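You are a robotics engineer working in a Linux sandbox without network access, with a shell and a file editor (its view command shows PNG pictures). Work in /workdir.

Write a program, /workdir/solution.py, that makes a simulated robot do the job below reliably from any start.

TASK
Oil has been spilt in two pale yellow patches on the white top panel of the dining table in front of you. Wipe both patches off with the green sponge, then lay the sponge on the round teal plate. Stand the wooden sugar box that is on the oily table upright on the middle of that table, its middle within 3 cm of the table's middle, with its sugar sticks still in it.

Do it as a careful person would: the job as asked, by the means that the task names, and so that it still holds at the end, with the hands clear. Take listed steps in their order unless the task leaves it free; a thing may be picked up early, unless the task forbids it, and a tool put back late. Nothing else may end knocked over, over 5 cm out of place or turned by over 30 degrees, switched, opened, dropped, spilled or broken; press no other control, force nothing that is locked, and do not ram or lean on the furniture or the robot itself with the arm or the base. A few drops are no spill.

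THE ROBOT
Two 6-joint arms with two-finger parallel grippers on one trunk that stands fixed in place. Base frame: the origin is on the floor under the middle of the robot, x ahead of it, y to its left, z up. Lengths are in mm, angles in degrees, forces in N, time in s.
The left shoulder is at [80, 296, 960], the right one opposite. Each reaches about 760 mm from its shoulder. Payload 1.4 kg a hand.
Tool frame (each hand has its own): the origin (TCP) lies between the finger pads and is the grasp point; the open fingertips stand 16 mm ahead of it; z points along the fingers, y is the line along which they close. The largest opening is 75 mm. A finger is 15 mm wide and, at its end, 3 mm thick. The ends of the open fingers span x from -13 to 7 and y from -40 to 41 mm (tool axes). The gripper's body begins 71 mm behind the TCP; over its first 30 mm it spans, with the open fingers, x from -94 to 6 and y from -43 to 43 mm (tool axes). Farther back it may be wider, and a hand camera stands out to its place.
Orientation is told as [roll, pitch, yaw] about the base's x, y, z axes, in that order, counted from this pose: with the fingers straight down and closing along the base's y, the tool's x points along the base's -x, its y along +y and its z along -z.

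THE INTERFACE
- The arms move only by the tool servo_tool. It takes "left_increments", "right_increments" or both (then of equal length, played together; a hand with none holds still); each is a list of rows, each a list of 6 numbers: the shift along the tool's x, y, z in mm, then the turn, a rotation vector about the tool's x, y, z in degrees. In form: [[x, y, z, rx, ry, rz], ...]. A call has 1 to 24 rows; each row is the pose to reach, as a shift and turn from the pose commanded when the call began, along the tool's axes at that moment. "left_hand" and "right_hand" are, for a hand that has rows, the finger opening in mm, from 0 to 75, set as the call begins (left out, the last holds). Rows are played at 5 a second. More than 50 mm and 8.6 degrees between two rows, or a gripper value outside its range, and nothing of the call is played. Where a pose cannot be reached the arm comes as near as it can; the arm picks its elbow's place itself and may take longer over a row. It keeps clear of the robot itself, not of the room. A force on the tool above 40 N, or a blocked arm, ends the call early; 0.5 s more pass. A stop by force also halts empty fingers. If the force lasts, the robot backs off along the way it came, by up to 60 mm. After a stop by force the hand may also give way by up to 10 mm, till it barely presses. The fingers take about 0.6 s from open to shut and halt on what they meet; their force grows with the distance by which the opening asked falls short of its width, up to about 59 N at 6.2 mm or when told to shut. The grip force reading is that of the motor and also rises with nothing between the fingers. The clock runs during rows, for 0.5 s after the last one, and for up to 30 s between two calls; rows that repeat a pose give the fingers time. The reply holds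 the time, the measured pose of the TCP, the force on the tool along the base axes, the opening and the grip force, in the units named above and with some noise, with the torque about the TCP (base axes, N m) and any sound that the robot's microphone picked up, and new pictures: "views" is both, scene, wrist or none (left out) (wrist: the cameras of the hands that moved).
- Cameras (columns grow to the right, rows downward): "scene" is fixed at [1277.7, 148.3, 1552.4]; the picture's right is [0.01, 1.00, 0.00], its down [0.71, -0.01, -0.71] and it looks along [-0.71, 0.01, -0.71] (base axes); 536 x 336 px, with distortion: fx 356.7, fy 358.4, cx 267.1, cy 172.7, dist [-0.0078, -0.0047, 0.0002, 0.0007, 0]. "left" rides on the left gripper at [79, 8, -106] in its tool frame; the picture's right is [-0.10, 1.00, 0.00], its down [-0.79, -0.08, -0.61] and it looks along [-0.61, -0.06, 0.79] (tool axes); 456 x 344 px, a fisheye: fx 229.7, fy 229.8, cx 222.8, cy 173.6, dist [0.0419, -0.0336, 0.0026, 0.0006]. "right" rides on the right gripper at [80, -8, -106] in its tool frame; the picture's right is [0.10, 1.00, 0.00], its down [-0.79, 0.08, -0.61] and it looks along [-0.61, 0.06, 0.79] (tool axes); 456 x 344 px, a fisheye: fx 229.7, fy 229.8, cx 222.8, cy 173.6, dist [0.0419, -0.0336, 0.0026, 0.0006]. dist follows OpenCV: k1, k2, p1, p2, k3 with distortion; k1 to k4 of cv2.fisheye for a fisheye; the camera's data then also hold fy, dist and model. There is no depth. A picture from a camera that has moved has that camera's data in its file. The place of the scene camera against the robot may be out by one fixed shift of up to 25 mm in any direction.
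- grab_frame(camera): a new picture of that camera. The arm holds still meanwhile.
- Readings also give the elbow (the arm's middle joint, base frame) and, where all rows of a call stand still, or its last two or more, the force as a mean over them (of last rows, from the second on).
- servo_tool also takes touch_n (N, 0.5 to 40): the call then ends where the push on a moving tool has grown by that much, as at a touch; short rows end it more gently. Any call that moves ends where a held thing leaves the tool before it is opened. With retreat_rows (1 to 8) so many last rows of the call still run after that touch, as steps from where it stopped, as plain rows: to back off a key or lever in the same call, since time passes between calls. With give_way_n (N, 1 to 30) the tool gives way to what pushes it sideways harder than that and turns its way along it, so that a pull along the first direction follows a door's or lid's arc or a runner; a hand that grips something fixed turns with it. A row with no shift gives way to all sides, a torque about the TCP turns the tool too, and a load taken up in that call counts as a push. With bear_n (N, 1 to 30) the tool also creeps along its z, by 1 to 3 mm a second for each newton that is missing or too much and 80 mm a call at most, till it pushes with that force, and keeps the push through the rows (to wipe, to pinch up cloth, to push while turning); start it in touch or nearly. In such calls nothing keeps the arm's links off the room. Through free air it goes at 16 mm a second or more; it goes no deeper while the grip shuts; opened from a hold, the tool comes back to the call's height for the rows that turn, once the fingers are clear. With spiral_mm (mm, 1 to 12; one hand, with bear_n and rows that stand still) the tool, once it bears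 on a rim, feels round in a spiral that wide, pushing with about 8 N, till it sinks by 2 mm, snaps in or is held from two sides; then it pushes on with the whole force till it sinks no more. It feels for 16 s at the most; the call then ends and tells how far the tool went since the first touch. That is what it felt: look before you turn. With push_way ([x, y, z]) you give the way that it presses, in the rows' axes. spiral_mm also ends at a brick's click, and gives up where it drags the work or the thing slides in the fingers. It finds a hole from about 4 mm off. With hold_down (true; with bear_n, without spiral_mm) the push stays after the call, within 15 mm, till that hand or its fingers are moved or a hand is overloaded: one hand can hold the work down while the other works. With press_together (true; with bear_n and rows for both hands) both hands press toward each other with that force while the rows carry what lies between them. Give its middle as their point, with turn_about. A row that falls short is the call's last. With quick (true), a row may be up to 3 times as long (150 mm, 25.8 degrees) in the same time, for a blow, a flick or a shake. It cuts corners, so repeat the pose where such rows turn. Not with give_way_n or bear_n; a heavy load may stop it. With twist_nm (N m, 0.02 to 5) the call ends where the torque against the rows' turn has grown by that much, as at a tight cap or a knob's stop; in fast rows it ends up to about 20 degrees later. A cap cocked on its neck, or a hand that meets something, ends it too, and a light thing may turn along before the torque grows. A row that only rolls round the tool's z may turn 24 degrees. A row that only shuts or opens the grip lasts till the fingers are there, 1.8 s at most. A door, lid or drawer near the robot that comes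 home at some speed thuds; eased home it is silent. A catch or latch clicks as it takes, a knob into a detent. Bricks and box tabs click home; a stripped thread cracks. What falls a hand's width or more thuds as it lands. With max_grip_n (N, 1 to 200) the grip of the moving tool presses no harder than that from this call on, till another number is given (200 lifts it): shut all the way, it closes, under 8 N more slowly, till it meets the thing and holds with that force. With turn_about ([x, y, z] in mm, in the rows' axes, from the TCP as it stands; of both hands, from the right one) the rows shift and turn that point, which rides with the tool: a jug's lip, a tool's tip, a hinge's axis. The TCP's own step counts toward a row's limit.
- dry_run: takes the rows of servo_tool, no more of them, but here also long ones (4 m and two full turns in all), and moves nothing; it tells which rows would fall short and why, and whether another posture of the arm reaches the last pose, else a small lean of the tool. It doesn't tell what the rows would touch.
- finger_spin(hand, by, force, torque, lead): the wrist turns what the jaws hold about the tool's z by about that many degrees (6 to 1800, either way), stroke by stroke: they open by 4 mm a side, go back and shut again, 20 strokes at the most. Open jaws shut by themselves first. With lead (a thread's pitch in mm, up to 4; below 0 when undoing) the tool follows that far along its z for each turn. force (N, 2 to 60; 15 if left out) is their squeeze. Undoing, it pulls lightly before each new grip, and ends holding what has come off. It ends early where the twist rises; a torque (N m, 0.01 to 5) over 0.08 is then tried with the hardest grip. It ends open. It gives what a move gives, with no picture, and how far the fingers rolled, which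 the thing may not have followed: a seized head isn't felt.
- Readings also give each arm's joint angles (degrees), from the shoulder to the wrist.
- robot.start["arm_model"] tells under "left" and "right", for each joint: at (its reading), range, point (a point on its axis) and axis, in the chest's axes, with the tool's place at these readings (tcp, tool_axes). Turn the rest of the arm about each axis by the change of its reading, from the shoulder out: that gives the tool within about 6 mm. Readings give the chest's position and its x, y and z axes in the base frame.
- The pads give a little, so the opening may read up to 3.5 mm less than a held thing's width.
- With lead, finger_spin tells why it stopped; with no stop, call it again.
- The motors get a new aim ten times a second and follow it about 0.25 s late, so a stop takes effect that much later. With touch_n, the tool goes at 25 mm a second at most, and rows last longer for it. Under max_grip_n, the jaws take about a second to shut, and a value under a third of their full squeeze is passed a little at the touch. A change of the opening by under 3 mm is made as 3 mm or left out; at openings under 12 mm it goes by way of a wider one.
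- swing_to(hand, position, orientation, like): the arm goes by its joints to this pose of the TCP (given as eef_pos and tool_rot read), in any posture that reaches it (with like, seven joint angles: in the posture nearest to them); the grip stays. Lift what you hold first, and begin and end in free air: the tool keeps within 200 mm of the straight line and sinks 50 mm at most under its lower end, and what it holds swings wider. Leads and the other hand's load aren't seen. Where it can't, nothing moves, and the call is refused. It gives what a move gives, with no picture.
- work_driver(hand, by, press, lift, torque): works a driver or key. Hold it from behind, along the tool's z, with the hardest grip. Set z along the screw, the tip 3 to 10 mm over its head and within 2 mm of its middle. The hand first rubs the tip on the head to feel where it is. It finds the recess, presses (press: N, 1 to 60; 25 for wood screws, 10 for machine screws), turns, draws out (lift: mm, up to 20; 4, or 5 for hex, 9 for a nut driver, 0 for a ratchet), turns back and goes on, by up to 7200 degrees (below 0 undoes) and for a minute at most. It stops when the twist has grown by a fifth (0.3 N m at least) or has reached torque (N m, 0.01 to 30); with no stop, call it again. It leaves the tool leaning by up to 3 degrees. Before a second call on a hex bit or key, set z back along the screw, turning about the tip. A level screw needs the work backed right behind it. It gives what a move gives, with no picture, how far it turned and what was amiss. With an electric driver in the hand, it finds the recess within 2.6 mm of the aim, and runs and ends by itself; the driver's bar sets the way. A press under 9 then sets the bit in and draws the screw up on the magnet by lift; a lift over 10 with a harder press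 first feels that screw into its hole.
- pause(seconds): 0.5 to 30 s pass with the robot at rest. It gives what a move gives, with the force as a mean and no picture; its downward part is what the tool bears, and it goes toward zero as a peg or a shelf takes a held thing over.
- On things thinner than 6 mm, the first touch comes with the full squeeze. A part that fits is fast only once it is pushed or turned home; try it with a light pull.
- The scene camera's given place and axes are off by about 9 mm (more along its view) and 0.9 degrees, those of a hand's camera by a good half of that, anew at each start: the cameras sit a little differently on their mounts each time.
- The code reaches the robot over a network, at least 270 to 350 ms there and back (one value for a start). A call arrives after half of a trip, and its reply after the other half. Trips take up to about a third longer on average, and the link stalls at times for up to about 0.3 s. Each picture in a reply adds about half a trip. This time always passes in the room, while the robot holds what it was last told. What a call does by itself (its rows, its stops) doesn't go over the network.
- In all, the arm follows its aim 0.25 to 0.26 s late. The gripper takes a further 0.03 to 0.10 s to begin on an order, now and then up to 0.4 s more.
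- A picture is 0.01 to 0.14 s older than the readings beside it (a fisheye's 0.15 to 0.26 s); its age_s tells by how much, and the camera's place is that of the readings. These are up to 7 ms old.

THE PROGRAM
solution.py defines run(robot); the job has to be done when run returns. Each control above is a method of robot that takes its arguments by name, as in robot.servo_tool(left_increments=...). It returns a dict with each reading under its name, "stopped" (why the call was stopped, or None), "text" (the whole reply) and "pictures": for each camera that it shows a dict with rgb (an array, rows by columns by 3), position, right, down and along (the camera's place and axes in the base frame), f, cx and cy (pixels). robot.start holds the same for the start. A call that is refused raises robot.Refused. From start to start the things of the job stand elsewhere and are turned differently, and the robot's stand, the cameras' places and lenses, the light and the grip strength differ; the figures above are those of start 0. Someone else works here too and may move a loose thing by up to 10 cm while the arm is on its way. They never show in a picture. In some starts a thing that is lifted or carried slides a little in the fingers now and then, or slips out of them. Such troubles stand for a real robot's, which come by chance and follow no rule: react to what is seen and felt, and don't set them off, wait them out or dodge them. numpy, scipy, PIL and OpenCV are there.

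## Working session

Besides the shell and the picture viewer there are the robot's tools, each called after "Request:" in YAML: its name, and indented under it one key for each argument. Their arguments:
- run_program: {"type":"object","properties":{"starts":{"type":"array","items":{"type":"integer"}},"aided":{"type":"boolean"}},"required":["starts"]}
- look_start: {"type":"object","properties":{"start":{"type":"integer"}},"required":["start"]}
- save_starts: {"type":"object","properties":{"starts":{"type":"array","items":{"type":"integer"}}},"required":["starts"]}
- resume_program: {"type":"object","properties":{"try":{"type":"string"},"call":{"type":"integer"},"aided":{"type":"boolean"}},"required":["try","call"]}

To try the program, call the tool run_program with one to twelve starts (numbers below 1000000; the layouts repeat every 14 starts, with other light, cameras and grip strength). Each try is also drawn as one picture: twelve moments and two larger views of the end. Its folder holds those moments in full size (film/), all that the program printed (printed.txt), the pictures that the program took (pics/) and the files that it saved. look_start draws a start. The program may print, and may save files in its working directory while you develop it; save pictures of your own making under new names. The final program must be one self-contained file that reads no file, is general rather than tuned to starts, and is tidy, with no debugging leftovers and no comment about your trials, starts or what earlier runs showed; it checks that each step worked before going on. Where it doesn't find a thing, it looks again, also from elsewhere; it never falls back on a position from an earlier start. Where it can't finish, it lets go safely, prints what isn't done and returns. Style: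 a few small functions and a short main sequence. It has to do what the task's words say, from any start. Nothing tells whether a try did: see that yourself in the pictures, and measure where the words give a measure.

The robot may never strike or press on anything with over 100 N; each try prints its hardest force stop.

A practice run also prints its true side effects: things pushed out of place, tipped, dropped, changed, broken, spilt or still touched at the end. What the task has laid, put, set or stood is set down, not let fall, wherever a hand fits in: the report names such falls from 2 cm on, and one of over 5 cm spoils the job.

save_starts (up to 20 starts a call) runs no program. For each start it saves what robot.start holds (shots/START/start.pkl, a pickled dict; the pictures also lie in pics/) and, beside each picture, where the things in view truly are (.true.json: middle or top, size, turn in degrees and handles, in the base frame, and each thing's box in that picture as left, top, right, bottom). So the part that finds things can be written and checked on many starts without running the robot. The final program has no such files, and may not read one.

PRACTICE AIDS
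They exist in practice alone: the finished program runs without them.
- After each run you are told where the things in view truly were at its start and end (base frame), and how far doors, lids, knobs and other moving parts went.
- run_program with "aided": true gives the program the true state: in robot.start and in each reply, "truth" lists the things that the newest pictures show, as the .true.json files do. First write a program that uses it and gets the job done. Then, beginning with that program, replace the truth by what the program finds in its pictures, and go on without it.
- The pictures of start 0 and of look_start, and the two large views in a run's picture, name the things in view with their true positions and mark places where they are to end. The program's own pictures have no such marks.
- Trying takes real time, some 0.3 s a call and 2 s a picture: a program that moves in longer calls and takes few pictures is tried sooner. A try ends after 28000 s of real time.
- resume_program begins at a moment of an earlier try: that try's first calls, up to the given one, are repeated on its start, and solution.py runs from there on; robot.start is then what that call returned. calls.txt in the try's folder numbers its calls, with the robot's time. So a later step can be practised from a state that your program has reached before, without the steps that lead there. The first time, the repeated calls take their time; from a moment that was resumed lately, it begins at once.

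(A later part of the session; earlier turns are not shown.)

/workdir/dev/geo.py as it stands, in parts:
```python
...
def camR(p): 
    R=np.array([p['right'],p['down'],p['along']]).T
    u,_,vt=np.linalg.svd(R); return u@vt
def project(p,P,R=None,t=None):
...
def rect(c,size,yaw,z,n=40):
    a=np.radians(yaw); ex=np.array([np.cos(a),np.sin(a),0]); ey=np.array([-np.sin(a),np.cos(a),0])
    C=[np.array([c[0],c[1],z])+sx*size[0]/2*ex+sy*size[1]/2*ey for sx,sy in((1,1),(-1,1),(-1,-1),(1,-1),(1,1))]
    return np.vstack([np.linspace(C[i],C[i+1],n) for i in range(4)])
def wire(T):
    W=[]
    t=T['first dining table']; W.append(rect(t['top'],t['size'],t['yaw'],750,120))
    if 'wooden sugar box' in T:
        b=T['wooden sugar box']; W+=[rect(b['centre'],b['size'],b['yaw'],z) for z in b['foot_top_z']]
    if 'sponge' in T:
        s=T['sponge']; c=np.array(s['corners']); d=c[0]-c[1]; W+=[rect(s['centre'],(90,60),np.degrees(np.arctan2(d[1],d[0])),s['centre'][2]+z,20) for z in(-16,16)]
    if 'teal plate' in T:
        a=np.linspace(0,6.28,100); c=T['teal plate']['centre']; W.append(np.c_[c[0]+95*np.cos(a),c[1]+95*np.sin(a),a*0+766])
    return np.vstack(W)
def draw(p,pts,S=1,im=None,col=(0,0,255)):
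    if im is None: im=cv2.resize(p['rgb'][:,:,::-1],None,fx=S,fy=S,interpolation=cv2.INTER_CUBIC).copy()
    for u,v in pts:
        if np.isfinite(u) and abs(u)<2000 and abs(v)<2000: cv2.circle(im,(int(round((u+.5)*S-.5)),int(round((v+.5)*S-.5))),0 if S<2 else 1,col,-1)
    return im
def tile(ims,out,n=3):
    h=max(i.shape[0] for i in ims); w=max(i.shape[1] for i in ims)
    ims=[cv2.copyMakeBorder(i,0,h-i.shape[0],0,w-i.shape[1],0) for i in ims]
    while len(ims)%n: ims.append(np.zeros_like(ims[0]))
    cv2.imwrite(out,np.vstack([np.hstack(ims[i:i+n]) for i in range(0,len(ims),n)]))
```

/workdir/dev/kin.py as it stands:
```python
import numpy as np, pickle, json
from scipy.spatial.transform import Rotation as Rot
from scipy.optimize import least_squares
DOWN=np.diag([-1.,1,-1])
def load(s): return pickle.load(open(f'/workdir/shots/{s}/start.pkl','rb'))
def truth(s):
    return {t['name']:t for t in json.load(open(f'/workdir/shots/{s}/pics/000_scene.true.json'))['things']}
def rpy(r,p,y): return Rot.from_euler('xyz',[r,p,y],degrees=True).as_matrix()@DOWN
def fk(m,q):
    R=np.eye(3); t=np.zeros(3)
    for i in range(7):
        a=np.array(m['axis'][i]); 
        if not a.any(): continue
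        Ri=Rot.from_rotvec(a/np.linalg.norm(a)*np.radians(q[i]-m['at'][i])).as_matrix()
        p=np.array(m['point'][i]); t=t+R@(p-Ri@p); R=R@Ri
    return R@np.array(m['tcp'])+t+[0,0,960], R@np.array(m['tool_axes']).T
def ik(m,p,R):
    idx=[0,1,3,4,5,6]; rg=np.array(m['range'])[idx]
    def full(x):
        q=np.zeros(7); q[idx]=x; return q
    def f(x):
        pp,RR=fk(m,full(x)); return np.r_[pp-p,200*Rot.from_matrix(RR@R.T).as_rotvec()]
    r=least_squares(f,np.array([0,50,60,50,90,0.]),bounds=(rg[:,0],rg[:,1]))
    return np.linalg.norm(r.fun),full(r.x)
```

View /workdir/dev/m1.png

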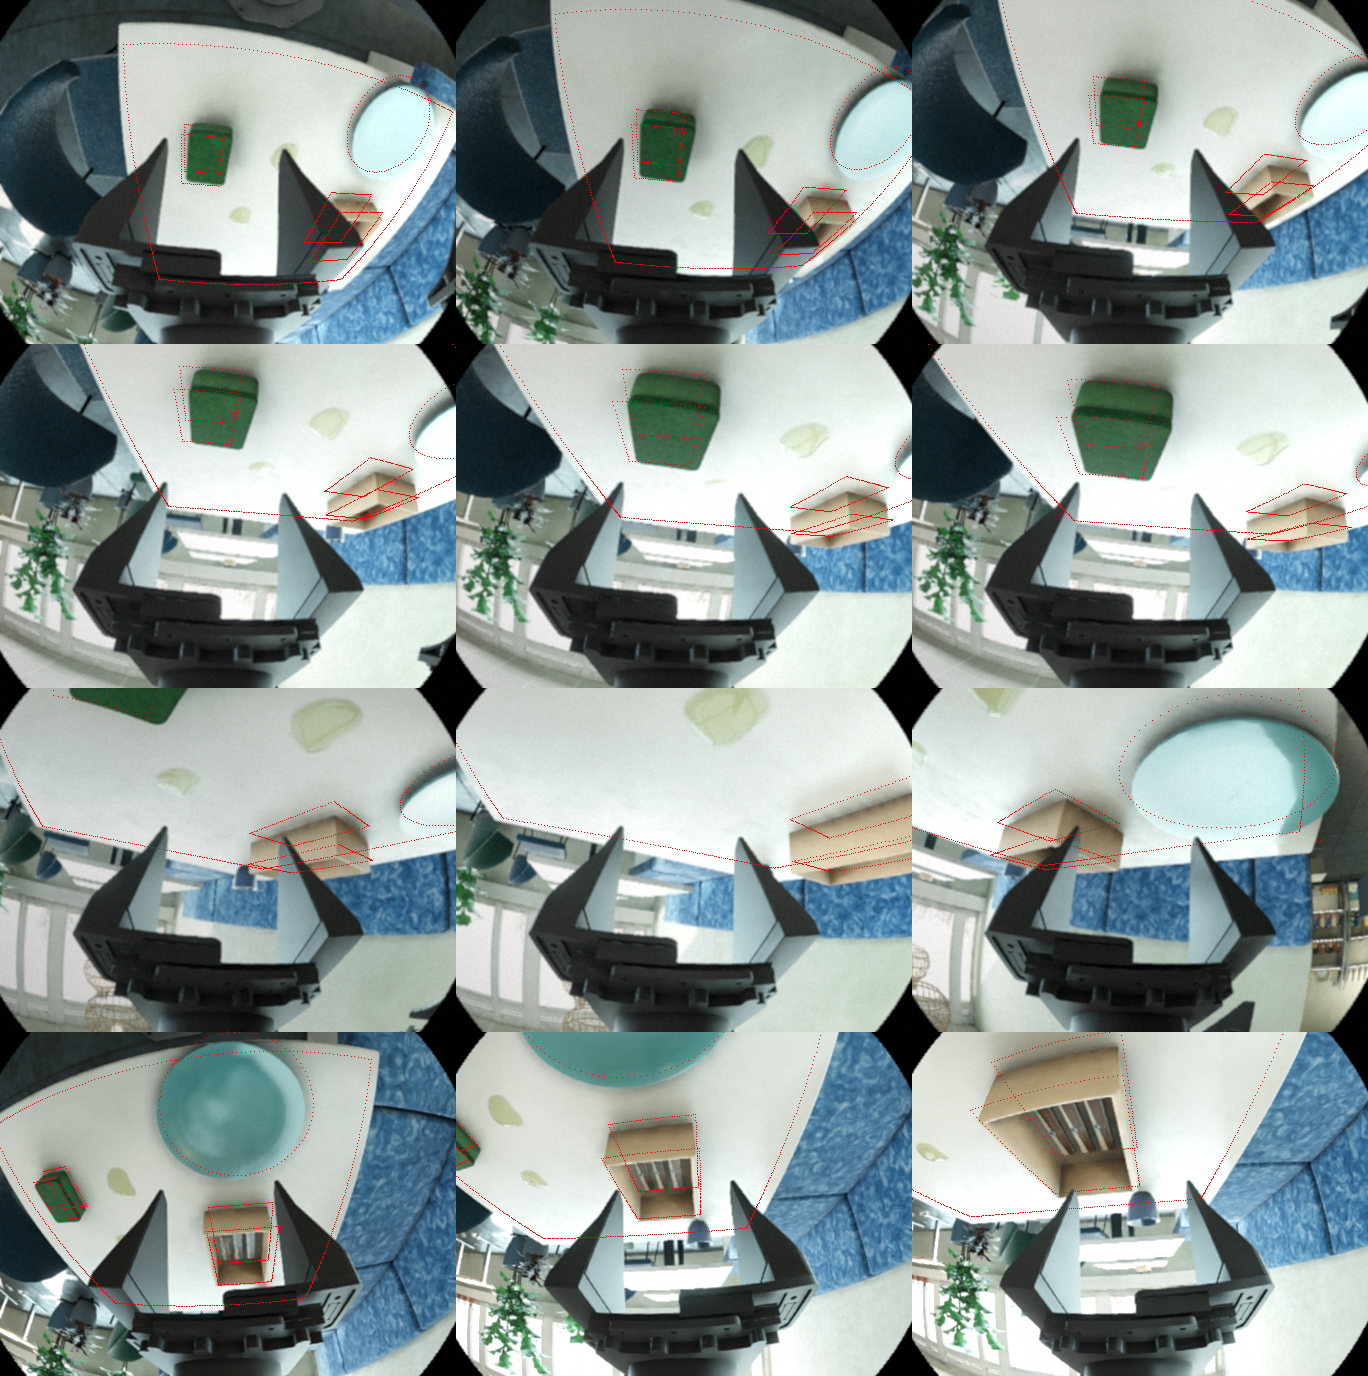

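```bash
cd /workdir/dev; cat > fit0.py <<'E'
from geo import *
from scipy.ndimage import map_coordinates, gaussian_filter
from scipy.spatial import ConvexHull
def box_pts(c,size,yaw,z0,z1):
    return np.vstack([rect(c,size,yaw,z,2)[::2] for z in(z0,z1)])
def sil(V,t,n=12):
    """silhouette points (3D) of a convex body + a point a little further along"""
    d=V-t; m=(d/np.linalg.norm(d,axis=1)[:,None]).mean(0); m/=np.linalg.norm(m)
    if (d@m).min()<1: m=np.array([0,0,-1.])
    a=np.cross(m,[0.3,0.5,0.1]); a/=np.linalg.norm(a); b=np.cross(m,a)
    q=np.c_[d@a,d@b]/(d@m)[:,None]; h=ConvexHull(q).vertices
    P=[];D=[]
    for i,j in zip(h,np.roll(h,-1)):
        L=np.linalg.norm(V[j]-V[i]); k=max(1,int(L/n))
        for s in (np.arange(k)+.5)/k: P.append(V[i]+s*(V[j]-V[i])); D.append((V[j]-V[i])/L)
    return np.array(P),np.array(D)
def bodies(T):
    B={}
    t=T['first dining table']; B['table']=box_pts(t['top'],t['size'],t['yaw'],732,750)
    b=T['wooden sugar box']; B['box']=box_pts(b['centre'],b['size'],b['yaw'],750,805)
    s=T['sponge']; c=np.array(s['corners']); d=c[0]-c[1]; B['sponge']=box_pts(s['centre'],(90,60),np.degrees(np.arctan2(d[1],d[0])),750,782)
    a=np.linspace(0,6.283,60,endpoint=False); c=T['teal plate']['centre']; B['plate']=np.c_[c[0]+95*np.cos(a),c[1]+95*np.sin(a),a*0+766]
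    return B
def maps(rgb):
    im=gaussian_filter(rgb.astype(float),(0.7,0.7,0)); r,g,b=im.transpose(2,0,1); s=r+g+b+30
    return {'table':np.clip(im.min(2)/150,0,1.3),'sponge':np.clip((g-np.maximum(r,b))/s/0.08,0,1),'box':np.clip((r-b)/s/0.09,0,1),'plate':np.clip((g-r)/s/0.04,0,1)}
def gmask(p):
    im=p['rgb']; H,W=im.shape[:2]; m=np.zeros((H,W),np.uint8)
    if p['model']!='fisheye': return m>0
    return m>0
def fit(p,B,R=None,t=None,sig=(20,0.1)):
    R0=camR(p); t0=p['position']; x=np.zeros(6); M=maps(p['rgb']); H,W=p['rgb'].shape[:2]
    if R is not None: x=np.r_[t-t0,Rot.from_matrix(R@R0.T).as_rotvec()]
    pose=lambda x:(Rot.from_rotvec(x[3:]).as_matrix()@R0,t0+x[:3])
    for rng,sc in((25,8),(25,5),(15,3),(8,1.5),(4,.8),(3,.7)):
        R,t=pose(x); PP=[];NN=[];UU=[]
        for k,V in B.items():
            P,D=sil(V,t,10 if k=='table' else 5); u=project(p,P,R,t); d=project(p,P+D,R,t)-u; d/=np.linalg.norm(d,axis=1)[:,None]
            n=np.c_[d[:,1],-d[:,0]]; cen=project(p,P+0.01*(V.mean(0)-P),R,t)-u; n*=-np.sign((n*cen).sum(1))[:,None]
            ok=np.isfinite(n).all(1)&(u[:,0]>4)&(u[:,0]<W-5)&(u[:,1]>4)&(u[:,1]<H-5)
            P,n,u=P[ok],n[ok],u[ok]
            if len(P)==0: continue
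            s=np.arange(-rng-2,rng+2.1,.5); q=u[:,None]+s[None,:,None]*n[:,None]
            v=map_coordinates(M[k],[q[...,1],q[...,0]],order=1,mode='nearest'); g=v[:,:-8]-v[:,8:]
            g1=gaussian_filter(v[:,3:-5]-v[:,5:-3],(0,1.5))*(g>0.3)*np.exp(-.5*(s[4:-4]/rng)**2)
            i=g1.argmax(1); ok=g1.max(1)>0.04
            PP.append(P[ok]);NN.append(n[ok]);UU.append((u+s[4:-4][i][:,None]*n)[ok])
        PP,NN,UU=map(np.vstack,(PP,NN,UU))
        def f(x):
            R,t=pose(x); return np.r_[np.nan_to_num(((project(p,PP,R,t)-UU)*NN).sum(1)),x[:3]/sig[0],x[3:]/sig[1]]
        r=least_squares(f,x,loss='cauchy',f_scale=sc,x_scale=[10]*3+[.05]*3); x=r.x
    return *pose(x),np.mean(abs(r.fun[:-6])<1.2),len(PP)
if __name__=='__main__':
    import sys
    for run,s in(('002_start1',1),('002_start15',15)):
        L=pickle.load(open(f'../runs/{run}/log.pkl','rb')); T=truth(s); ims=[]; out=[]
        for i,(h,c,r) in enumerate(L):
            if h=='start': continue
            p=r['pictures'][h]; R,t,inl,n=fit(p,bodies(T))
            Rt=rpy(*r[h+'_tool_rot']); tcp=np.array(r[h+'_eef_pos']); dR=R@camR(p).T
            true=t+dR@(tcp-p['position'])
            print(i,h,tcp.round(),'dTCP',(true-tcp).round(1),'rot base',Rot.from_matrix(dR).as_rotvec(degrees=True).round(1),'tool',(Rt.T@Rot.from_matrix(dR).as_rotvec(degrees=True)).round(1),round(inl,2),n)
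            if i in(1,2,3,4,5,6,10,11,12,14,15,16): ims.append(draw(p,project(p,wire(T),R,t)))
            out.append((h,r,R,t))
        tile(ims,f'm{s}.png'); pickle.dump(out,open(f'fit{s}.pkl','wb'))
E
python3 fit0.py
```

```text
1 right [ 329. -130.  960.] dTCP [-8.2 18.3 21.9] rot base [-7.  -0.2  0. ] tool [ 7.  -0.2 -0. ] 0.64 255
2 right [ 350. -130.  899.] dTCP [ 0.8 -2.5 11.3] rot base [-3.4  2.4  1.3] tool [ 3.1  2.4 -1.9] 0.61 265
3 right [ 350. -131.  899.] dTCP [ 1.6 -8.1  7.6] rot base [-2.8  2.5  1.7] tool [ 1.8  2.5 -2.7] 0.71 263
4 right [ 380. -131.  898.] dTCP [-2.7 -9.6  7.3] rot base [-3.2  2.7  1. ] tool [ 1.9  2.7 -2.8] 0.64 283
5 right [ 417. -132.  850.] dTCP [-0.4 -7.4 -1.8] rot base [-2.5  1.6  2.1] tool [ 0.6  1.6 -3.2] 0.72 247
6 right [ 421. -129.  834.] dTCP [-0.8 -6.6 -0.1] rot base [-2.6  1.6  1.9] tool [ 0.7  1.6 -3.1] 0.74 231
7 right [ 420. -127.  831.] dTCP [-0.6 -8.8 -0.9] rot base [-2.8  1.7  1.6] tool [ 1.1  1.7 -3. ] 0.73 226
8 right [ 419. -134.  828.] dTCP [-1.6 -6.4 -0.7] rot base [-2.7  2.   1.8] tool [ 0.9  2.  -3.2] 0.68 227
9 right [ 416. -137.  844.] dTCP [-0.4 -6.7 -2.4] rot base [-2.4  1.8  2.1] tool [ 0.5  1.8 -3.2] 0.68 238
10 right [500. -59. 854.] dTCP [  4.5  -8.2 -10. ] rot base [-1.1  0.8  2.6] tool [-1.2  1.3 -2.4] 0.72 199
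11 right [641. -68. 837.] dTCP [ 11.6 -10.1  -5.7] rot base [-1.9  3.   5.1] tool [-2.9  3.5 -4.3] 0.83 175
12 right [400.  98. 842.] dTCP [ 3.1 -7.  -0.8] rot base [-6.   0.4  0.7] tool [ 2.3  4.9 -2.8] 0.69 198
13 right [ 299. -347.  950.] dTCP [ 34.2  25.6 -47.4] rot base [3.3 3.6 2.9] tool [-3.8  3.6 -2.2] 0.69 294
14 left [350. 150. 938.] dTCP [ 18.1  -0.9 -19.8] rot base [0.2 1.1 0.1] tool [-0.2  1.1 -0.1] 0.88 242
15 left [452. 199. 906.] dTCP [-17.2  -2.4  14.7] rot base [2.3 1.9 1.4] tool [-2.7  1.8 -0.3] 0.71 222
16 left [557. 220. 872.] dTCP [-11.7   0.8   4.9] rot base [ 1.8  1.5 -0.4] tool [-1.2  1.5  1.3] 0.84 162
17 left [401.   1. 853.] dTCP [-3.8  6.7  1.3] rot base [2.9 1.3 1.7] tool [-2.   2.8 -0.8] 0.72 237
1 right [ 331. -131.  962.] dTCP [ 25.   -6.6 -33.7] rot base [-0.5  0.6  2. ] tool [ 0.5  0.6 -2. ] 0.72 225
2 right [ 352. -132.  899.] dTCP [1.2 0.  1.6] rot base [-2.7  2.9  1.3] tool [ 2.4  2.9 -1.8] 0.57 258
3 right [ 350. -130.  899.] dTCP [-0.9 -1.5  0.8] rot base [-2.7  2.6  0.9] tool [ 2.1  2.6 -1.9] 0.69 281
4 right [ 379. -130.  898.] dTCP [ 4.9 -7.2 -8.5] rot base [-2.   2.2  1.7] tool [ 0.5  2.2 -2.6] 0.65 265
5 right [ 417. -130.  849.] dTCP [  3.2  -4.2 -11.4] rot base [-1.7  1.6  2.4] tool [-0.2  1.6 -2.9] 0.73 246
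6 right [ 420. -128.  834.] dTCP [  2.9  -4.4 -10.1] rot base [-1.9  1.9  2.1] tool [ 0.1  1.9 -2.8] 0.7 221
7 right [ 418. -127.  831.] dTCP [  3.4  -5.7 -10.2] rot base [-2.   1.9  1.8] tool [ 0.3  1.9 -2.7] 0.7 225
8 right [ 418. -134.  829.] dTCP [  2.3  -3.6 -10.6] rot base [-2.   1.9  2.1] tool [ 0.2  1.9 -2.9] 0.68 222
9 right [ 416. -136.  844.] dTCP [  2.8  -3.8 -11.2] rot base [-1.8  1.8  2.1] tool [ 0.   1.8 -2.8] 0.75 236
10 right [496. -58. 852.] dTCP [  5.7  -3.6 -17.2] rot base [-1.   1.5  3. ] tool [-1.8  1.8 -2.4] 0.68 214
11 right [642. -68. 839.] dTCP [ 11.8  -2.8 -15. ] rot base [-1.7  3.1  4.4] tool [-2.6  3.5 -3.6] 0.75 168
12 right [434.  75. 840.] dTCP [  9.5  11.4 -15.4] rot base [-5.6  1.4 -1.9] tool [ 3.5  5.  -0.3] 0.67 171
13 right [ 302. -362.  943.] dTCP [ 42.8  30.7 -24.2] rot base [1.9 6.7 3.4] tool [-2.   6.8 -3.1] 0.75 279
14 left [346. 150. 940.] dTCP [ -9.2   8.9 -10.2] rot base [ 0.9 -5.3 -0.4] tool [-0.9 -5.3  0.5] 0.79 265
15 left [452. 200. 904.] dTCP [ 2.9  5.1 17. ] rot base [2.8 2.4 0.8] tool [-2.9  2.4  0.5] 0.67 206
16 left [554. 219. 872.] dTCP [7.6 5.  5.6] rot base [ 2.1  0.8 -0.6] tool [-1.4  0.8  1.7] 0.9 140
17 left [400.   2. 852.] dTCP [ 21.6 -14.8 -10. ] rot base [ 3.3 -0.9  2.2] tool [-3.8  1.4 -0.3] 0.72 189
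```

View /workdir/dev/m1.png

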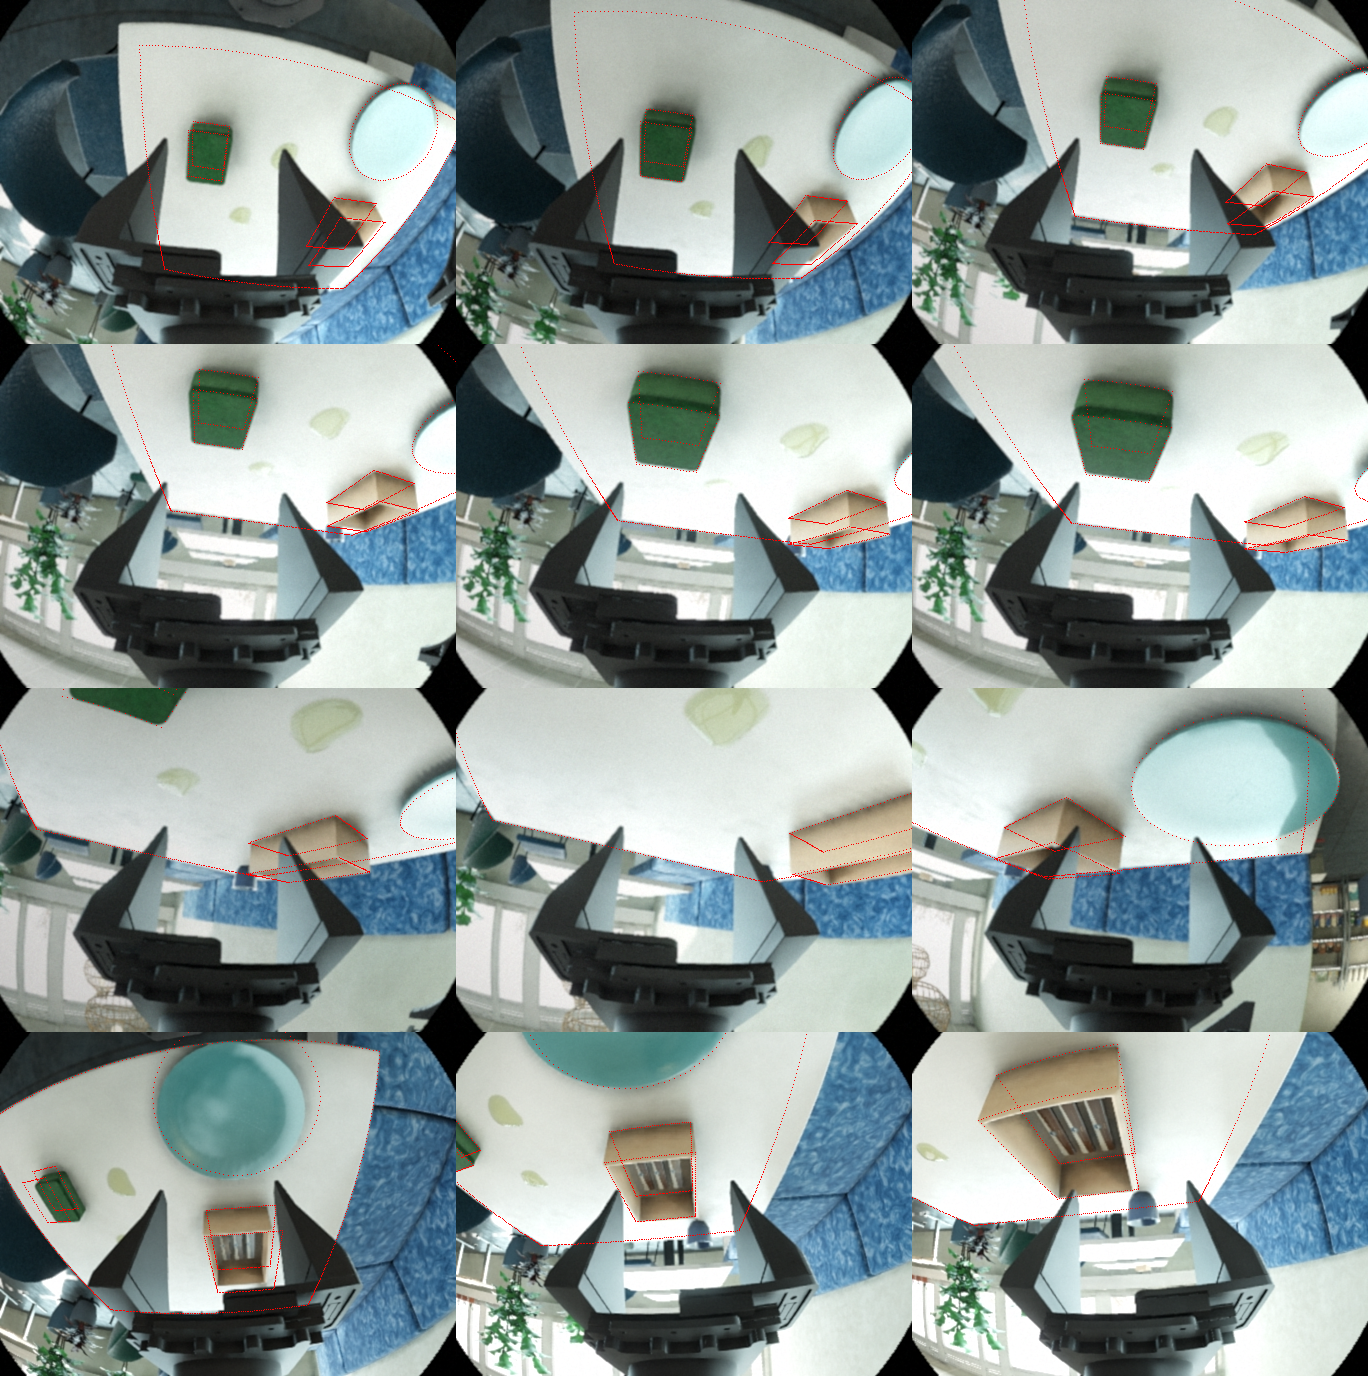

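```bash
cd /workdir/dev; cat > top.py <<'E'
from geo import *
def topview(p,z=750,x0=150,x1=1100,y0=-450,y1=550,s=2):
    X,Y=np.meshgrid(np.arange(x0,x1,s),np.arange(y0,y1,s),indexing='ij')
    uv=project(p,np.stack([X,Y,X*0+z],-1)).astype(np.float32); uv[~np.isfinite(uv)]=-10
    return cv2.remap(p['rgb'],uv[...,0],uv[...,1],cv2.INTER_LINEAR)
if __name__=='__main__':
    ims=[]
    for s in (2,4,5,7,9,11):
        p=load(s)['pictures']['scene']; T=truth(s); im=topview(p)[:,:,::-1].copy()
        for P in wire(T): cv2.circle(im,(int((P[1]+450)/2),int((P[0]-150)/2)),0,(0,0,255))
        ims.append(im)
    tile(ims,'m1.png')
E
python3 top.py
```

```text
(no output)
```

View /workdir/dev/m1.png

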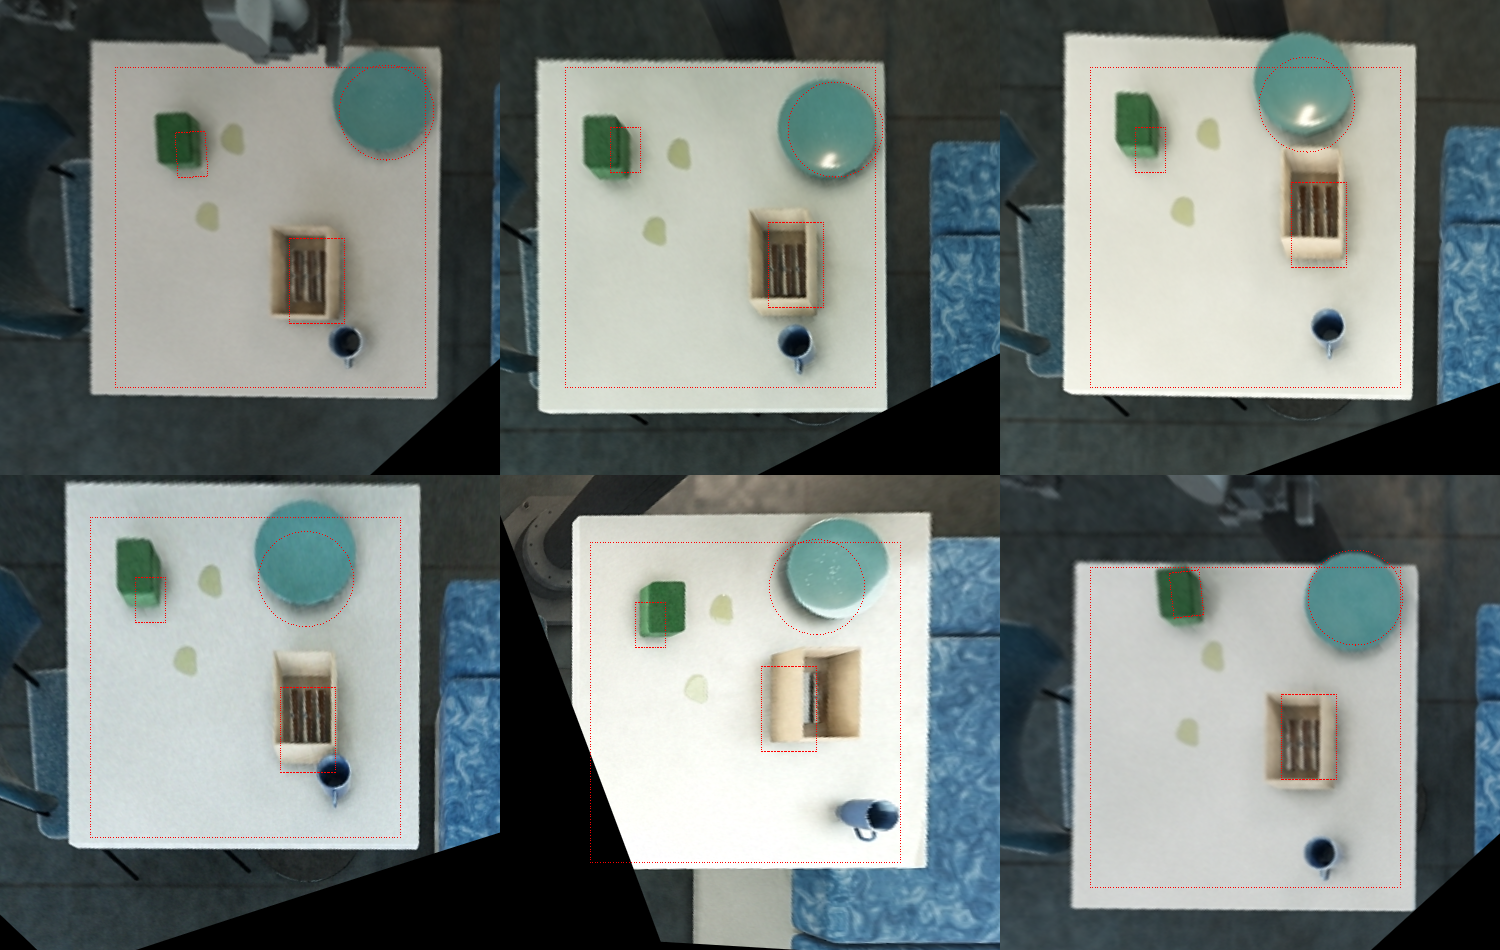

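```bash
cd /workdir/dev; cat > fit1.py <<'E'
from fit0 import *
from top import topview
def edges(p,M,k,V,R,t,rng):
    H,W=p['rgb'].shape[:2]
    P,D=sil(V,t,10 if k=='table' else 5); u=project(p,P,R,t); d=project(p,P+D,R,t)-u; d/=np.linalg.norm(d,axis=1)[:,None]
    n=np.c_[d[:,1],-d[:,0]]; cen=project(p,P+0.01*(V.mean(0)-P),R,t)-u; n*=-np.sign((n*cen).sum(1))[:,None]
    ok=np.isfinite(n).all(1)&(u[:,0]>4)&(u[:,0]<W-5)&(u[:,1]>4)&(u[:,1]<H-5)
    P,n,u=P[ok],n[ok],u[ok]
    s=np.arange(-rng-2,rng+2.1,.25); q=u[:,None]+s[None,:,None]*n[:,None]
    v=map_coordinates(M[k],[q[...,1],q[...,0]],order=1,mode='nearest'); g=v[:,:-16]-v[:,16:]
    g1=gaussian_filter(v[:,6:-10]-v[:,10:-6],(0,2.5))*(g>0.3)
    i=g1.argmax(1); ok=g1.max(1)>0.04
    return P[ok],n[ok],(u+s[8:-8][i][:,None]*n)[ok]
if __name__=='__main__':
  res=[]
  for s in range(20):
   for cam in ('scene','left','right'):
    p=load(s)['pictures'][cam]; T=truth(s); T['first dining table']['size']=[700,680]; B=bodies(T); c=np.array(T['first dining table']['top'])
    R,t,inl,n=fit(p,B,sig=(30,.03) if cam=='scene' else (15,.1)); M=maps(p['rgb']); M['table']=gaussian_filter(p['rgb'].min(2)/150,.7)
    E={k:edges(p,M,k,V,R,t,4) for k,V in B.items()}
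    def f(x):
        Rr=Rot.from_rotvec(x[3:6]).as_matrix()@R; tt=t+x[:3]; out=[]
        for k,(P,n,u) in E.items():
            if k=='table':
                P=P.copy(); P[:,:2]=c[:2]+(P[:,:2]-c[:2])*(1+x[6:8]/[700,680])+x[8:10]; P[:,2]-=x[10]*(P[:,2]<740)
            out.append(((project(p,P,Rr,tt)-u)*n).sum(1)+(x[11] if k!='table' else 0))
        return np.r_[np.concatenate(out),x[:3]/20,x[10]/20]
    r=least_squares(f,np.zeros(12),loss='cauchy',f_scale=.5,x_scale=[10]*3+[.05]*3+[10]*5+[1])
    print(s,cam,round(inl,2),r.x[6:].round(1),(t+r.x[:3]-p['position']).round(1),Rot.from_matrix(R@camR(p).T).as_rotvec(degrees=True).round(1))
    res.append(r.x[6:])
  res=np.array(res); print(np.median(res[::3],0),np.median(res[1::3],0),np.median(res[2::3],0))
E
python3 fit1.py
```

```text
0 scene 0.86 [-5.803e+02 -6.000e-01 -2.787e+02  1.000e-01  0.000e+00  7.000e-01] [-25.4   3.9  13.6] [-0.9  1.   0.1]
0 left 0.82 [-23.1   9.9  -8.1  -1.9   1.7  -0. ] [-9.  11.  16.2] [-0.6 -1.8 -0.7]
0 right 0.86 [-1.9 13.1  5.   3.2  2.1 -0.4] [-0.2 -2.8  8. ] [ 3.8  0.9 -0.8]
1 scene 0.92 [-8.5  2.   1.4 -1.1  4.5  0.2] [-2.8 -1.6 -3.7] [-0.5  0.1  0.4]
1 left 0.75 [-43.9   1.1 -17.4   1.8  -4.6  -0.3] [-5.4  1.9 12.8] [0.9 0.  0.9]
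1 right 0.83 [-6.6 10.7  4.1  4.6  0.5 -0.7] [6.9 0.1 3.9] [-0.9  2.   2.1]
2 scene 0.92 [-12.9  -3.8   2.2  -1.3   5.3   0. ] [-12.2  -5.7  -9.7] [ 1.3 -0.4  0.7]
2 left 0.87 [-2.2  3.8  5.3 -2.5  0.   0. ] [-5.3  7.9  0.3] [ 2.8 -0.3 -3.8]
2 right 0.77 [-6.8 13.5 -0.   5.9 -0.7  1.1] [ 5.  -0.4  1.9] [-1.5  0.4 -1. ]
3 scene 0.75 [-14.7  -4.   -0.4  -1.4   4.3  -0.3] [-16.1  -5.8  -3.2] [-1.6  0.6  0.7]
3 left 0.7 [38.6  8.4 22.4 -0.4  5.3 -0.4] [ 0.2  7.7 -4.1] [ 3.9 -0.2  0.5]
3 right 0.65 [-16.9   0.6   2.8   6.2  11.   -0.9] [  1.6   3.  -12.9] [ 0.2 -2.3 -0.2]
4 scene 0.89 [-13.8  -2.4   1.   -0.5   5.1   0.1] [-19.4  -4.2  -9.8] [ 1.1  0.6 -0.5]
4 left 0.86 [-5.5 -0.9  3.9  1.2  0.2  0. ] [ 1.5 -2.5  1.6] [-0.  -0.7  3.4]
4 right 0.84 [-6.3  7.9  1.5  3.1  7.9 -0.7] [-7.1 -0.7 -4. ] [-0.1 -2.5  0.5]
5 scene 0.85 [-15.3  -2.8   0.5  -0.7   7.8   0.2] [ -3.7  -7.6 -12.1] [1.4 0.2 0.4]
5 left 0.81 [-2.3  4.8  2.3  2.5  0.4  0.1] [-3.4 -2.  -0.7] [-0.2 -1.9  1.5]
5 right 0.88 [-16.2  22.4  -0.5  10.2  -1.5  -0.4] [ 9.   3.5 -7.5] [2.1 1.3 0.4]
6 scene 0.82 [-5.7  6.5  1.1  1.4  9.   0.9] [ 4.8 -7.5 -1.9] [0.5 1.6 0.5]
6 left 0.8 [-42.5   4.6 -17.7   1.    0.   -0. ] [-1.9  4.8  7.2] [ 1.7 -0.5 -5.9]
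6 right 0.82 [13.4  4.8  9.1  2.2  0.   0.6] [ 1.8 -4.5  8.1] [-2.2  3.2  1.1]
7 scene 0.87 [-12.9  -1.7   1.2  -0.5   6.4  -0.1] [ -7.8  -8.2 -17.8] [ 0.5 -0.3 -0. ]
7 left 0.79 [-6.   2.3  2.1  3.2  0.  -0.6] [-5.6 -5.9  1.8] [-0.3 -3.1 -0.3]
7 right 0.69 [73.9  6.7 42.4  1.9  0.   0.9] [ 3.3 -6.2 -1.1] [1.8 3.1 3.8]
8 scene 0.9 [-6.179e+02 -1.500e+00 -2.954e+02  1.100e+00  0.000e+00  1.000e-01] [-14.8  -2.5   6.2] [0.3 1.  0.4]
8 left 0.85 [-4.1  3.7  3.1 -2.4  0.1  0.2] [-6.4  2.4  2.6] [ 1.5 -0.6 -0.4]
8 right 0.7 [-0.7  2.6  3.8  1.4  1.   0.9] [2.5 5.3 0.8] [ 1.1  0.2 -0.1]
9 scene 0.85 [-12.4  -2.1   0.5   1.    5.1  -0.3] [  1.   11.6 -16.9] [-1.1 -0.4 -0.2]
9 left 0.82 [-0.4  1.2  4.9  0.7  2.1  0.1] [ 4.4 -0.4 -8. ] [ 0.8 -0.8  3.1]
9 right 0.91 [-8.4  3.9  2.7  3.3  5.8 -0.6] [ -1.5  -4.6 -10.6] [ 1.1 -2.9  0.4]
10 scene 0.91 [-8.6  5.3  0.7 -0.7  5.4  0. ] [  9.  -11.5   1.8] [-0.4  0.1 -0.1]
10 left 0.76 [-5.   2.6 -0.1  3.9  0.  -0.3] [-8.6 -1.5  8.2] [ 1.6 -1.6 -1.3]
10 right 0.81 [-9.3  7.4  3.3  6.7  6.6 -0.6] [-10.4  -1.5 -14.5] [-2.5 -3.7 -1.6]
11 scene 0.95 [-11.2  -2.8  -0.6  -1.    3.4  -0.2] [-23.2  -0.2  -4.2] [0.9 0.1 0.5]
11 left 0.58 [-61.2  21.7 -17.9 -15.1  63.1  -0.8] [-5.1 16.3 -5.2] [ 2.7 -0.3  1.4]
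11 right 0.78 [ 4.3 14.5  6.6  2.7  8.3  1.2] [ 3.4 -0.8 11.3] [-1.5  1.6 -3.2]
12 scene 0.92 [-5.6  6.   0.6 -0.4  4.8 -0.3] [  5.  -15.4  -2.9] [-0.3  0.6 -0.1]
12 left 0.73 [-79.6   1.7 -34.5   0.3  -1.2   0.4] [14.5  9.4  3. ] [1.8 1.  1.7]
12 right 0.83 [-18.9  14.7   6.1  19.1  15.5  -0.8] [ 17.9   5.3 -27. ] [-1.5 -1.9 -3.2]
13 scene 0.96 [-8.7  2.8  0.5  0.7  5.6 -0.3] [26.7  7.3 15.2] [-1.2  1.4 -0.5]
13 left 0.84 [-11.1  -2.2   0.1  -1.6   1.6  -0. ] [ 9.4  6.5 -4.4] [ 1.7  1.6 -2.2]
13 right 0.75 [-15.8   0.    2.5   7.4  13.9  -0.8] [-3.4  0.1 -5.7] [-0.7 -0.3 -0.7]
14 scene 0.88 [-12.9  -0.2   3.2  -0.6   4.6   0.3] [-2.5 -9.2 -4.1] [ 0.   1.6 -0.1]
14 left 0.75 [-3.3  2.1  1.4  2.6 -0.3 -0.7] [-2.5  5.6  3.5] [ 0.2  0.7 -0.9]
14 right 0.74 [-21.8  17.7  -7.2   3.6   6.2   1.2] [ 3.6  0.6 11. ] [-1.4  2.2 -1.4]
15 scene 0.9 [-12.2   2.2   0.9   1.7   5.3  -0.4] [-0.5  2.4 -7.1] [ 0.   0.8 -0.6]
15 left 0.76 [26.   5.1 17.3 -4.7  4.  -0.5] [ -8.2  10.4 -14.2] [ 1.2 -1.9 -0.4]
15 right 0.84 [-8.5  5.9  1.9  3.2  4.9 -0.6] [ 2.8  2.5 -1. ] [-0.3  1.6  2.1]
16 scene 0.93 [-8.   5.2  0.8  0.2  5.3  0.1] [15.9  0.5 -4.8] [-0.5  0.6  0.8]
16 left 0.79 [-3.3  1.5  2.  -0.5 -1.4 -0.4] [-5.2  2.  -0.6] [ 3.1 -1.6 -3.7]
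16 right 0.84 [-8.5  2.   4.2  5.   7.4 -0.8] [ 11.3   9.6 -12.7] [ 0.7  0.6 -0.1]
17 scene 0.92 [-9.9  2.5 -0.   0.   6.   0.4] [ 7.7 -9.1 -5.3] [-0.5  0.3  0.2]
17 left 0.68 [-66.4   4.7 -27.1  -1.    9.9   0. ] [-7. -4.  5.] [ 3.2 -3.4 -0.5]
17 right 0.79 [-12.1   3.1  -0.5   2.2   1.9  -0.7] [-3.7 -4.6  3.5] [ 0.7 -3.  -0.6]
18 scene 0.79 [-6.1  4.5  1.3  0.   9.7 -0.2] [ 4.4 -7.2 -1.8] [-1.3  1.2  0.6]
18 left 0.76 [7.  2.7 9.  0.7 5.  0.1] [-2.6 -0.8  2.9] [ 0.  -0.1  2.4]
18 right 0.79 [ 8.3 11.1  6.9  2.7  1.8  1.1] [-10.   -1.6  15.7] [ 1.9 -1.7  0.6]
19 scene 0.86 [-11.8  -0.7  -1.2   1.6   4.7  -0.6] [ 0.5  1.6 -7.2] [-0.3  0.5 -0.2]
19 left 0.85 [10.4  4.5  9.7 -4.2  0.  -0.2] [ -4.   -1.1 -15.2] [-0.1 -1.4  1.7]
19 right 0.89 [-15.2  20.1  -0.7   9.4  -0.8  -0.6] [10.2  1.2 -4.9] [1.3 1.1 0.2]
[-1.19600894e+01 -3.92419033e-01  6.45727171e-01 -2.04615341e-01
  5.17938485e+00  4.10387512e-03] [-4.55826894  3.17688903  2.01302914 -0.06513809  0.13079127 -0.0426408 ] [-8.44563294  7.67116191  3.02890704  3.43754557  3.49279665 -0.5948431 ]
```

```bash
cd /workdir/dev; sed -i "s/B\['table'\]=box_pts(t\['top'\],t\['size'\],t\['yaw'\],732,750)/B['table']=box_pts(t['top'],(690,680),t['yaw'],726,750)/" fit0.py; sed -i "s/rect(t\['top'\],t\['size'\]/rect(t['top'],(690,680)/" geo.py; python3 fit0.py
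```

```text
1 right [ 329. -130.  960.] dTCP [ 2.8 -3.1  8.3] rot base [-2.7  0.9  2.1] tool [ 2.7  0.9 -2.1] 0.86 339
2 right [ 350. -130.  899.] dTCP [ 0.4 -5.8  6.6] rot base [-2.8  1.2  2. ] tool [ 2.4  1.2 -2.4] 0.84 315
3 right [ 350. -131.  899.] dTCP [-2.  -5.6  7.1] rot base [-3.2  1.6  1.3] tool [ 2.4  1.6 -2.5] 0.86 319
4 right [ 380. -131.  898.] dTCP [-1.6 -8.9  1.1] rot base [-3.2  1.4  1.1] tool [ 1.8  1.3 -2.9] 0.82 321
5 right [ 417. -132.  850.] dTCP [-2.9 -6.3  0.9] rot base [-3.3  1.4  1.3] tool [ 1.7  1.4 -3.2] 0.68 292
6 right [ 421. -129.  834.] dTCP [-3.3 -6.5  1.7] rot base [-3.   1.   1.8] tool [ 1.1  1.  -3.4] 0.67 272
7 right [ 420. -127.  831.] dTCP [-3.1 -8.8  0.5] rot base [-3.2  0.8  1.7] tool [ 1.3  0.8 -3.3] 0.71 270
8 right [ 419. -134.  828.] dTCP [-3.9 -6.5  0.6] rot base [-3.1  1.3  1.7] tool [ 1.3  1.3 -3.3] 0.74 269
9 right [ 416. -137.  844.] dTCP [-3.2 -6.   0.4] rot base [-3.3  1.5  1.5] tool [ 1.6  1.5 -3.2] 0.68 271
10 right [500. -59. 854.] dTCP [-4.2 -8.5 -1.7] rot base [-2.9  1.   0.8] tool [ 1.1  2.2 -2. ] 0.9 232
11 right [641. -68. 837.] dTCP [ -2.  -11.4  -1.4] rot base [-2.8  1.8  2.2] tool [ 0.   2.7 -2.9] 0.96 163
12 right [400.  98. 842.] dTCP [ 1.3 -9.7 -1.1] rot base [-4.   0.2  0.4] tool [ 1.6  3.2 -1.8] 0.77 242
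13 right [ 299. -347.  950.] dTCP [ 6.9 -4.9  9.8] rot base [-0.2  4.1  2.7] tool [-0.3  4.2 -2.7] 0.76 395
14 left [350. 150. 938.] dTCP [-7.7  6.1  8.1] rot base [0.7 1.  0.3] tool [-0.7  1.  -0.2] 0.75 426
15 left [452. 199. 906.] dTCP [-12.5   2.8   4.4] rot base [0.4 1.  0.1] tool [-0.4  1.   0.1] 0.84 271
16 left [557. 220. 872.] dTCP [-11.5   3.5   2.7] rot base [ 0.2  1.6 -0.3] tool [-0.   1.6  0.4] 0.87 220
17 left [401.   1. 853.] dTCP [-4.  15.   0.6] rot base [1.3 0.7 0.3] tool [-0.7  1.4  0. ] 0.95 281
1 right [ 331. -131.  962.] dTCP [ 0.4 -2.3 -2.9] rot base [-1.8  0.8  1.9] tool [ 1.8  0.9 -1.9] 0.87 354
2 right [ 352. -132.  899.] dTCP [-0.3 -4.1 -4.5] rot base [-1.9  1.4  1.8] tool [ 1.6  1.4 -2.1] 0.83 312
3 right [ 350. -130.  899.] dTCP [ 0.8 -5.9 -7.4] rot base [-2.3  1.1  1.6] tool [ 1.5  1.1 -2.4] 0.88 329
4 right [ 379. -130.  898.] dTCP [ 3.  -5.5 -9.1] rot base [-2.6  1.4  1.2] tool [ 1.3  1.4 -2.6] 0.78 326
5 right [ 417. -130.  849.] dTCP [ 0.1 -3.8 -8.2] rot base [-2.4  1.5  1.8] tool [ 0.7  1.5 -2.9] 0.72 292
6 right [ 420. -128.  834.] dTCP [ 0.8 -4.  -8.7] rot base [-2.6  1.3  1.7] tool [ 0.9  1.3 -3. ] 0.72 267
7 right [ 418. -127.  831.] dTCP [ 1.9 -5.1 -9.1] rot base [-2.7  1.4  1.3] tool [ 1.2  1.4 -2.7] 0.72 264
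8 right [ 418. -134.  829.] dTCP [ 0.8 -3.1 -9.5] rot base [-2.7  1.4  1.5] tool [ 1.1  1.4 -2.9] 0.72 260
9 right [ 416. -136.  844.] dTCP [-0.  -3.7 -8.7] rot base [-2.4  1.5  1.8] tool [ 0.6  1.5 -2.9] 0.72 289
10 right [496. -58. 852.] dTCP [ -1.8  -3.7 -11.3] rot base [-2.5  1.2  1.4] tool [ 0.4  2.3 -2.1] 0.79 237
11 right [642. -68. 839.] dTCP [ -0.5  -8.7 -10.7] rot base [-2.   2.   2.4] tool [-0.7  2.6 -2.6] 0.87 178
12 right [434.  75. 840.] dTCP [ -0.3  -6.2 -11.6] rot base [-3.3  0.6  0.3] tool [ 1.2  2.8 -1.4] 0.67 203
13 right [ 302. -362.  943.] dTCP [-2.1  3.1 -2.1] rot base [-0.4  2.3  2.1] tool [ 0.1  2.2 -2.1] 0.92 373
14 left [346. 150. 940.] dTCP [ 7.5  8.7 -0.6] rot base [ 0.9  0.  -0.6] tool [-0.9  0.   0.6] 0.78 378
15 left [452. 200. 904.] dTCP [7.1 7.1 2.6] rot base [ 0.8  0.4 -0.6] tool [-0.5  0.4  0.9] 0.8 244
16 left [554. 219. 872.] dTCP [7.8 7.8 3.5] rot base [ 0.7  0.9 -0.7] tool [-0.1  0.9  1. ] 0.91 193
17 left [400.   2. 852.] dTCP [13.9  5.6 -0.7] rot base [ 1.3  0.  -0.3] tool [-0.7  0.8  0.8] 0.9 255
```

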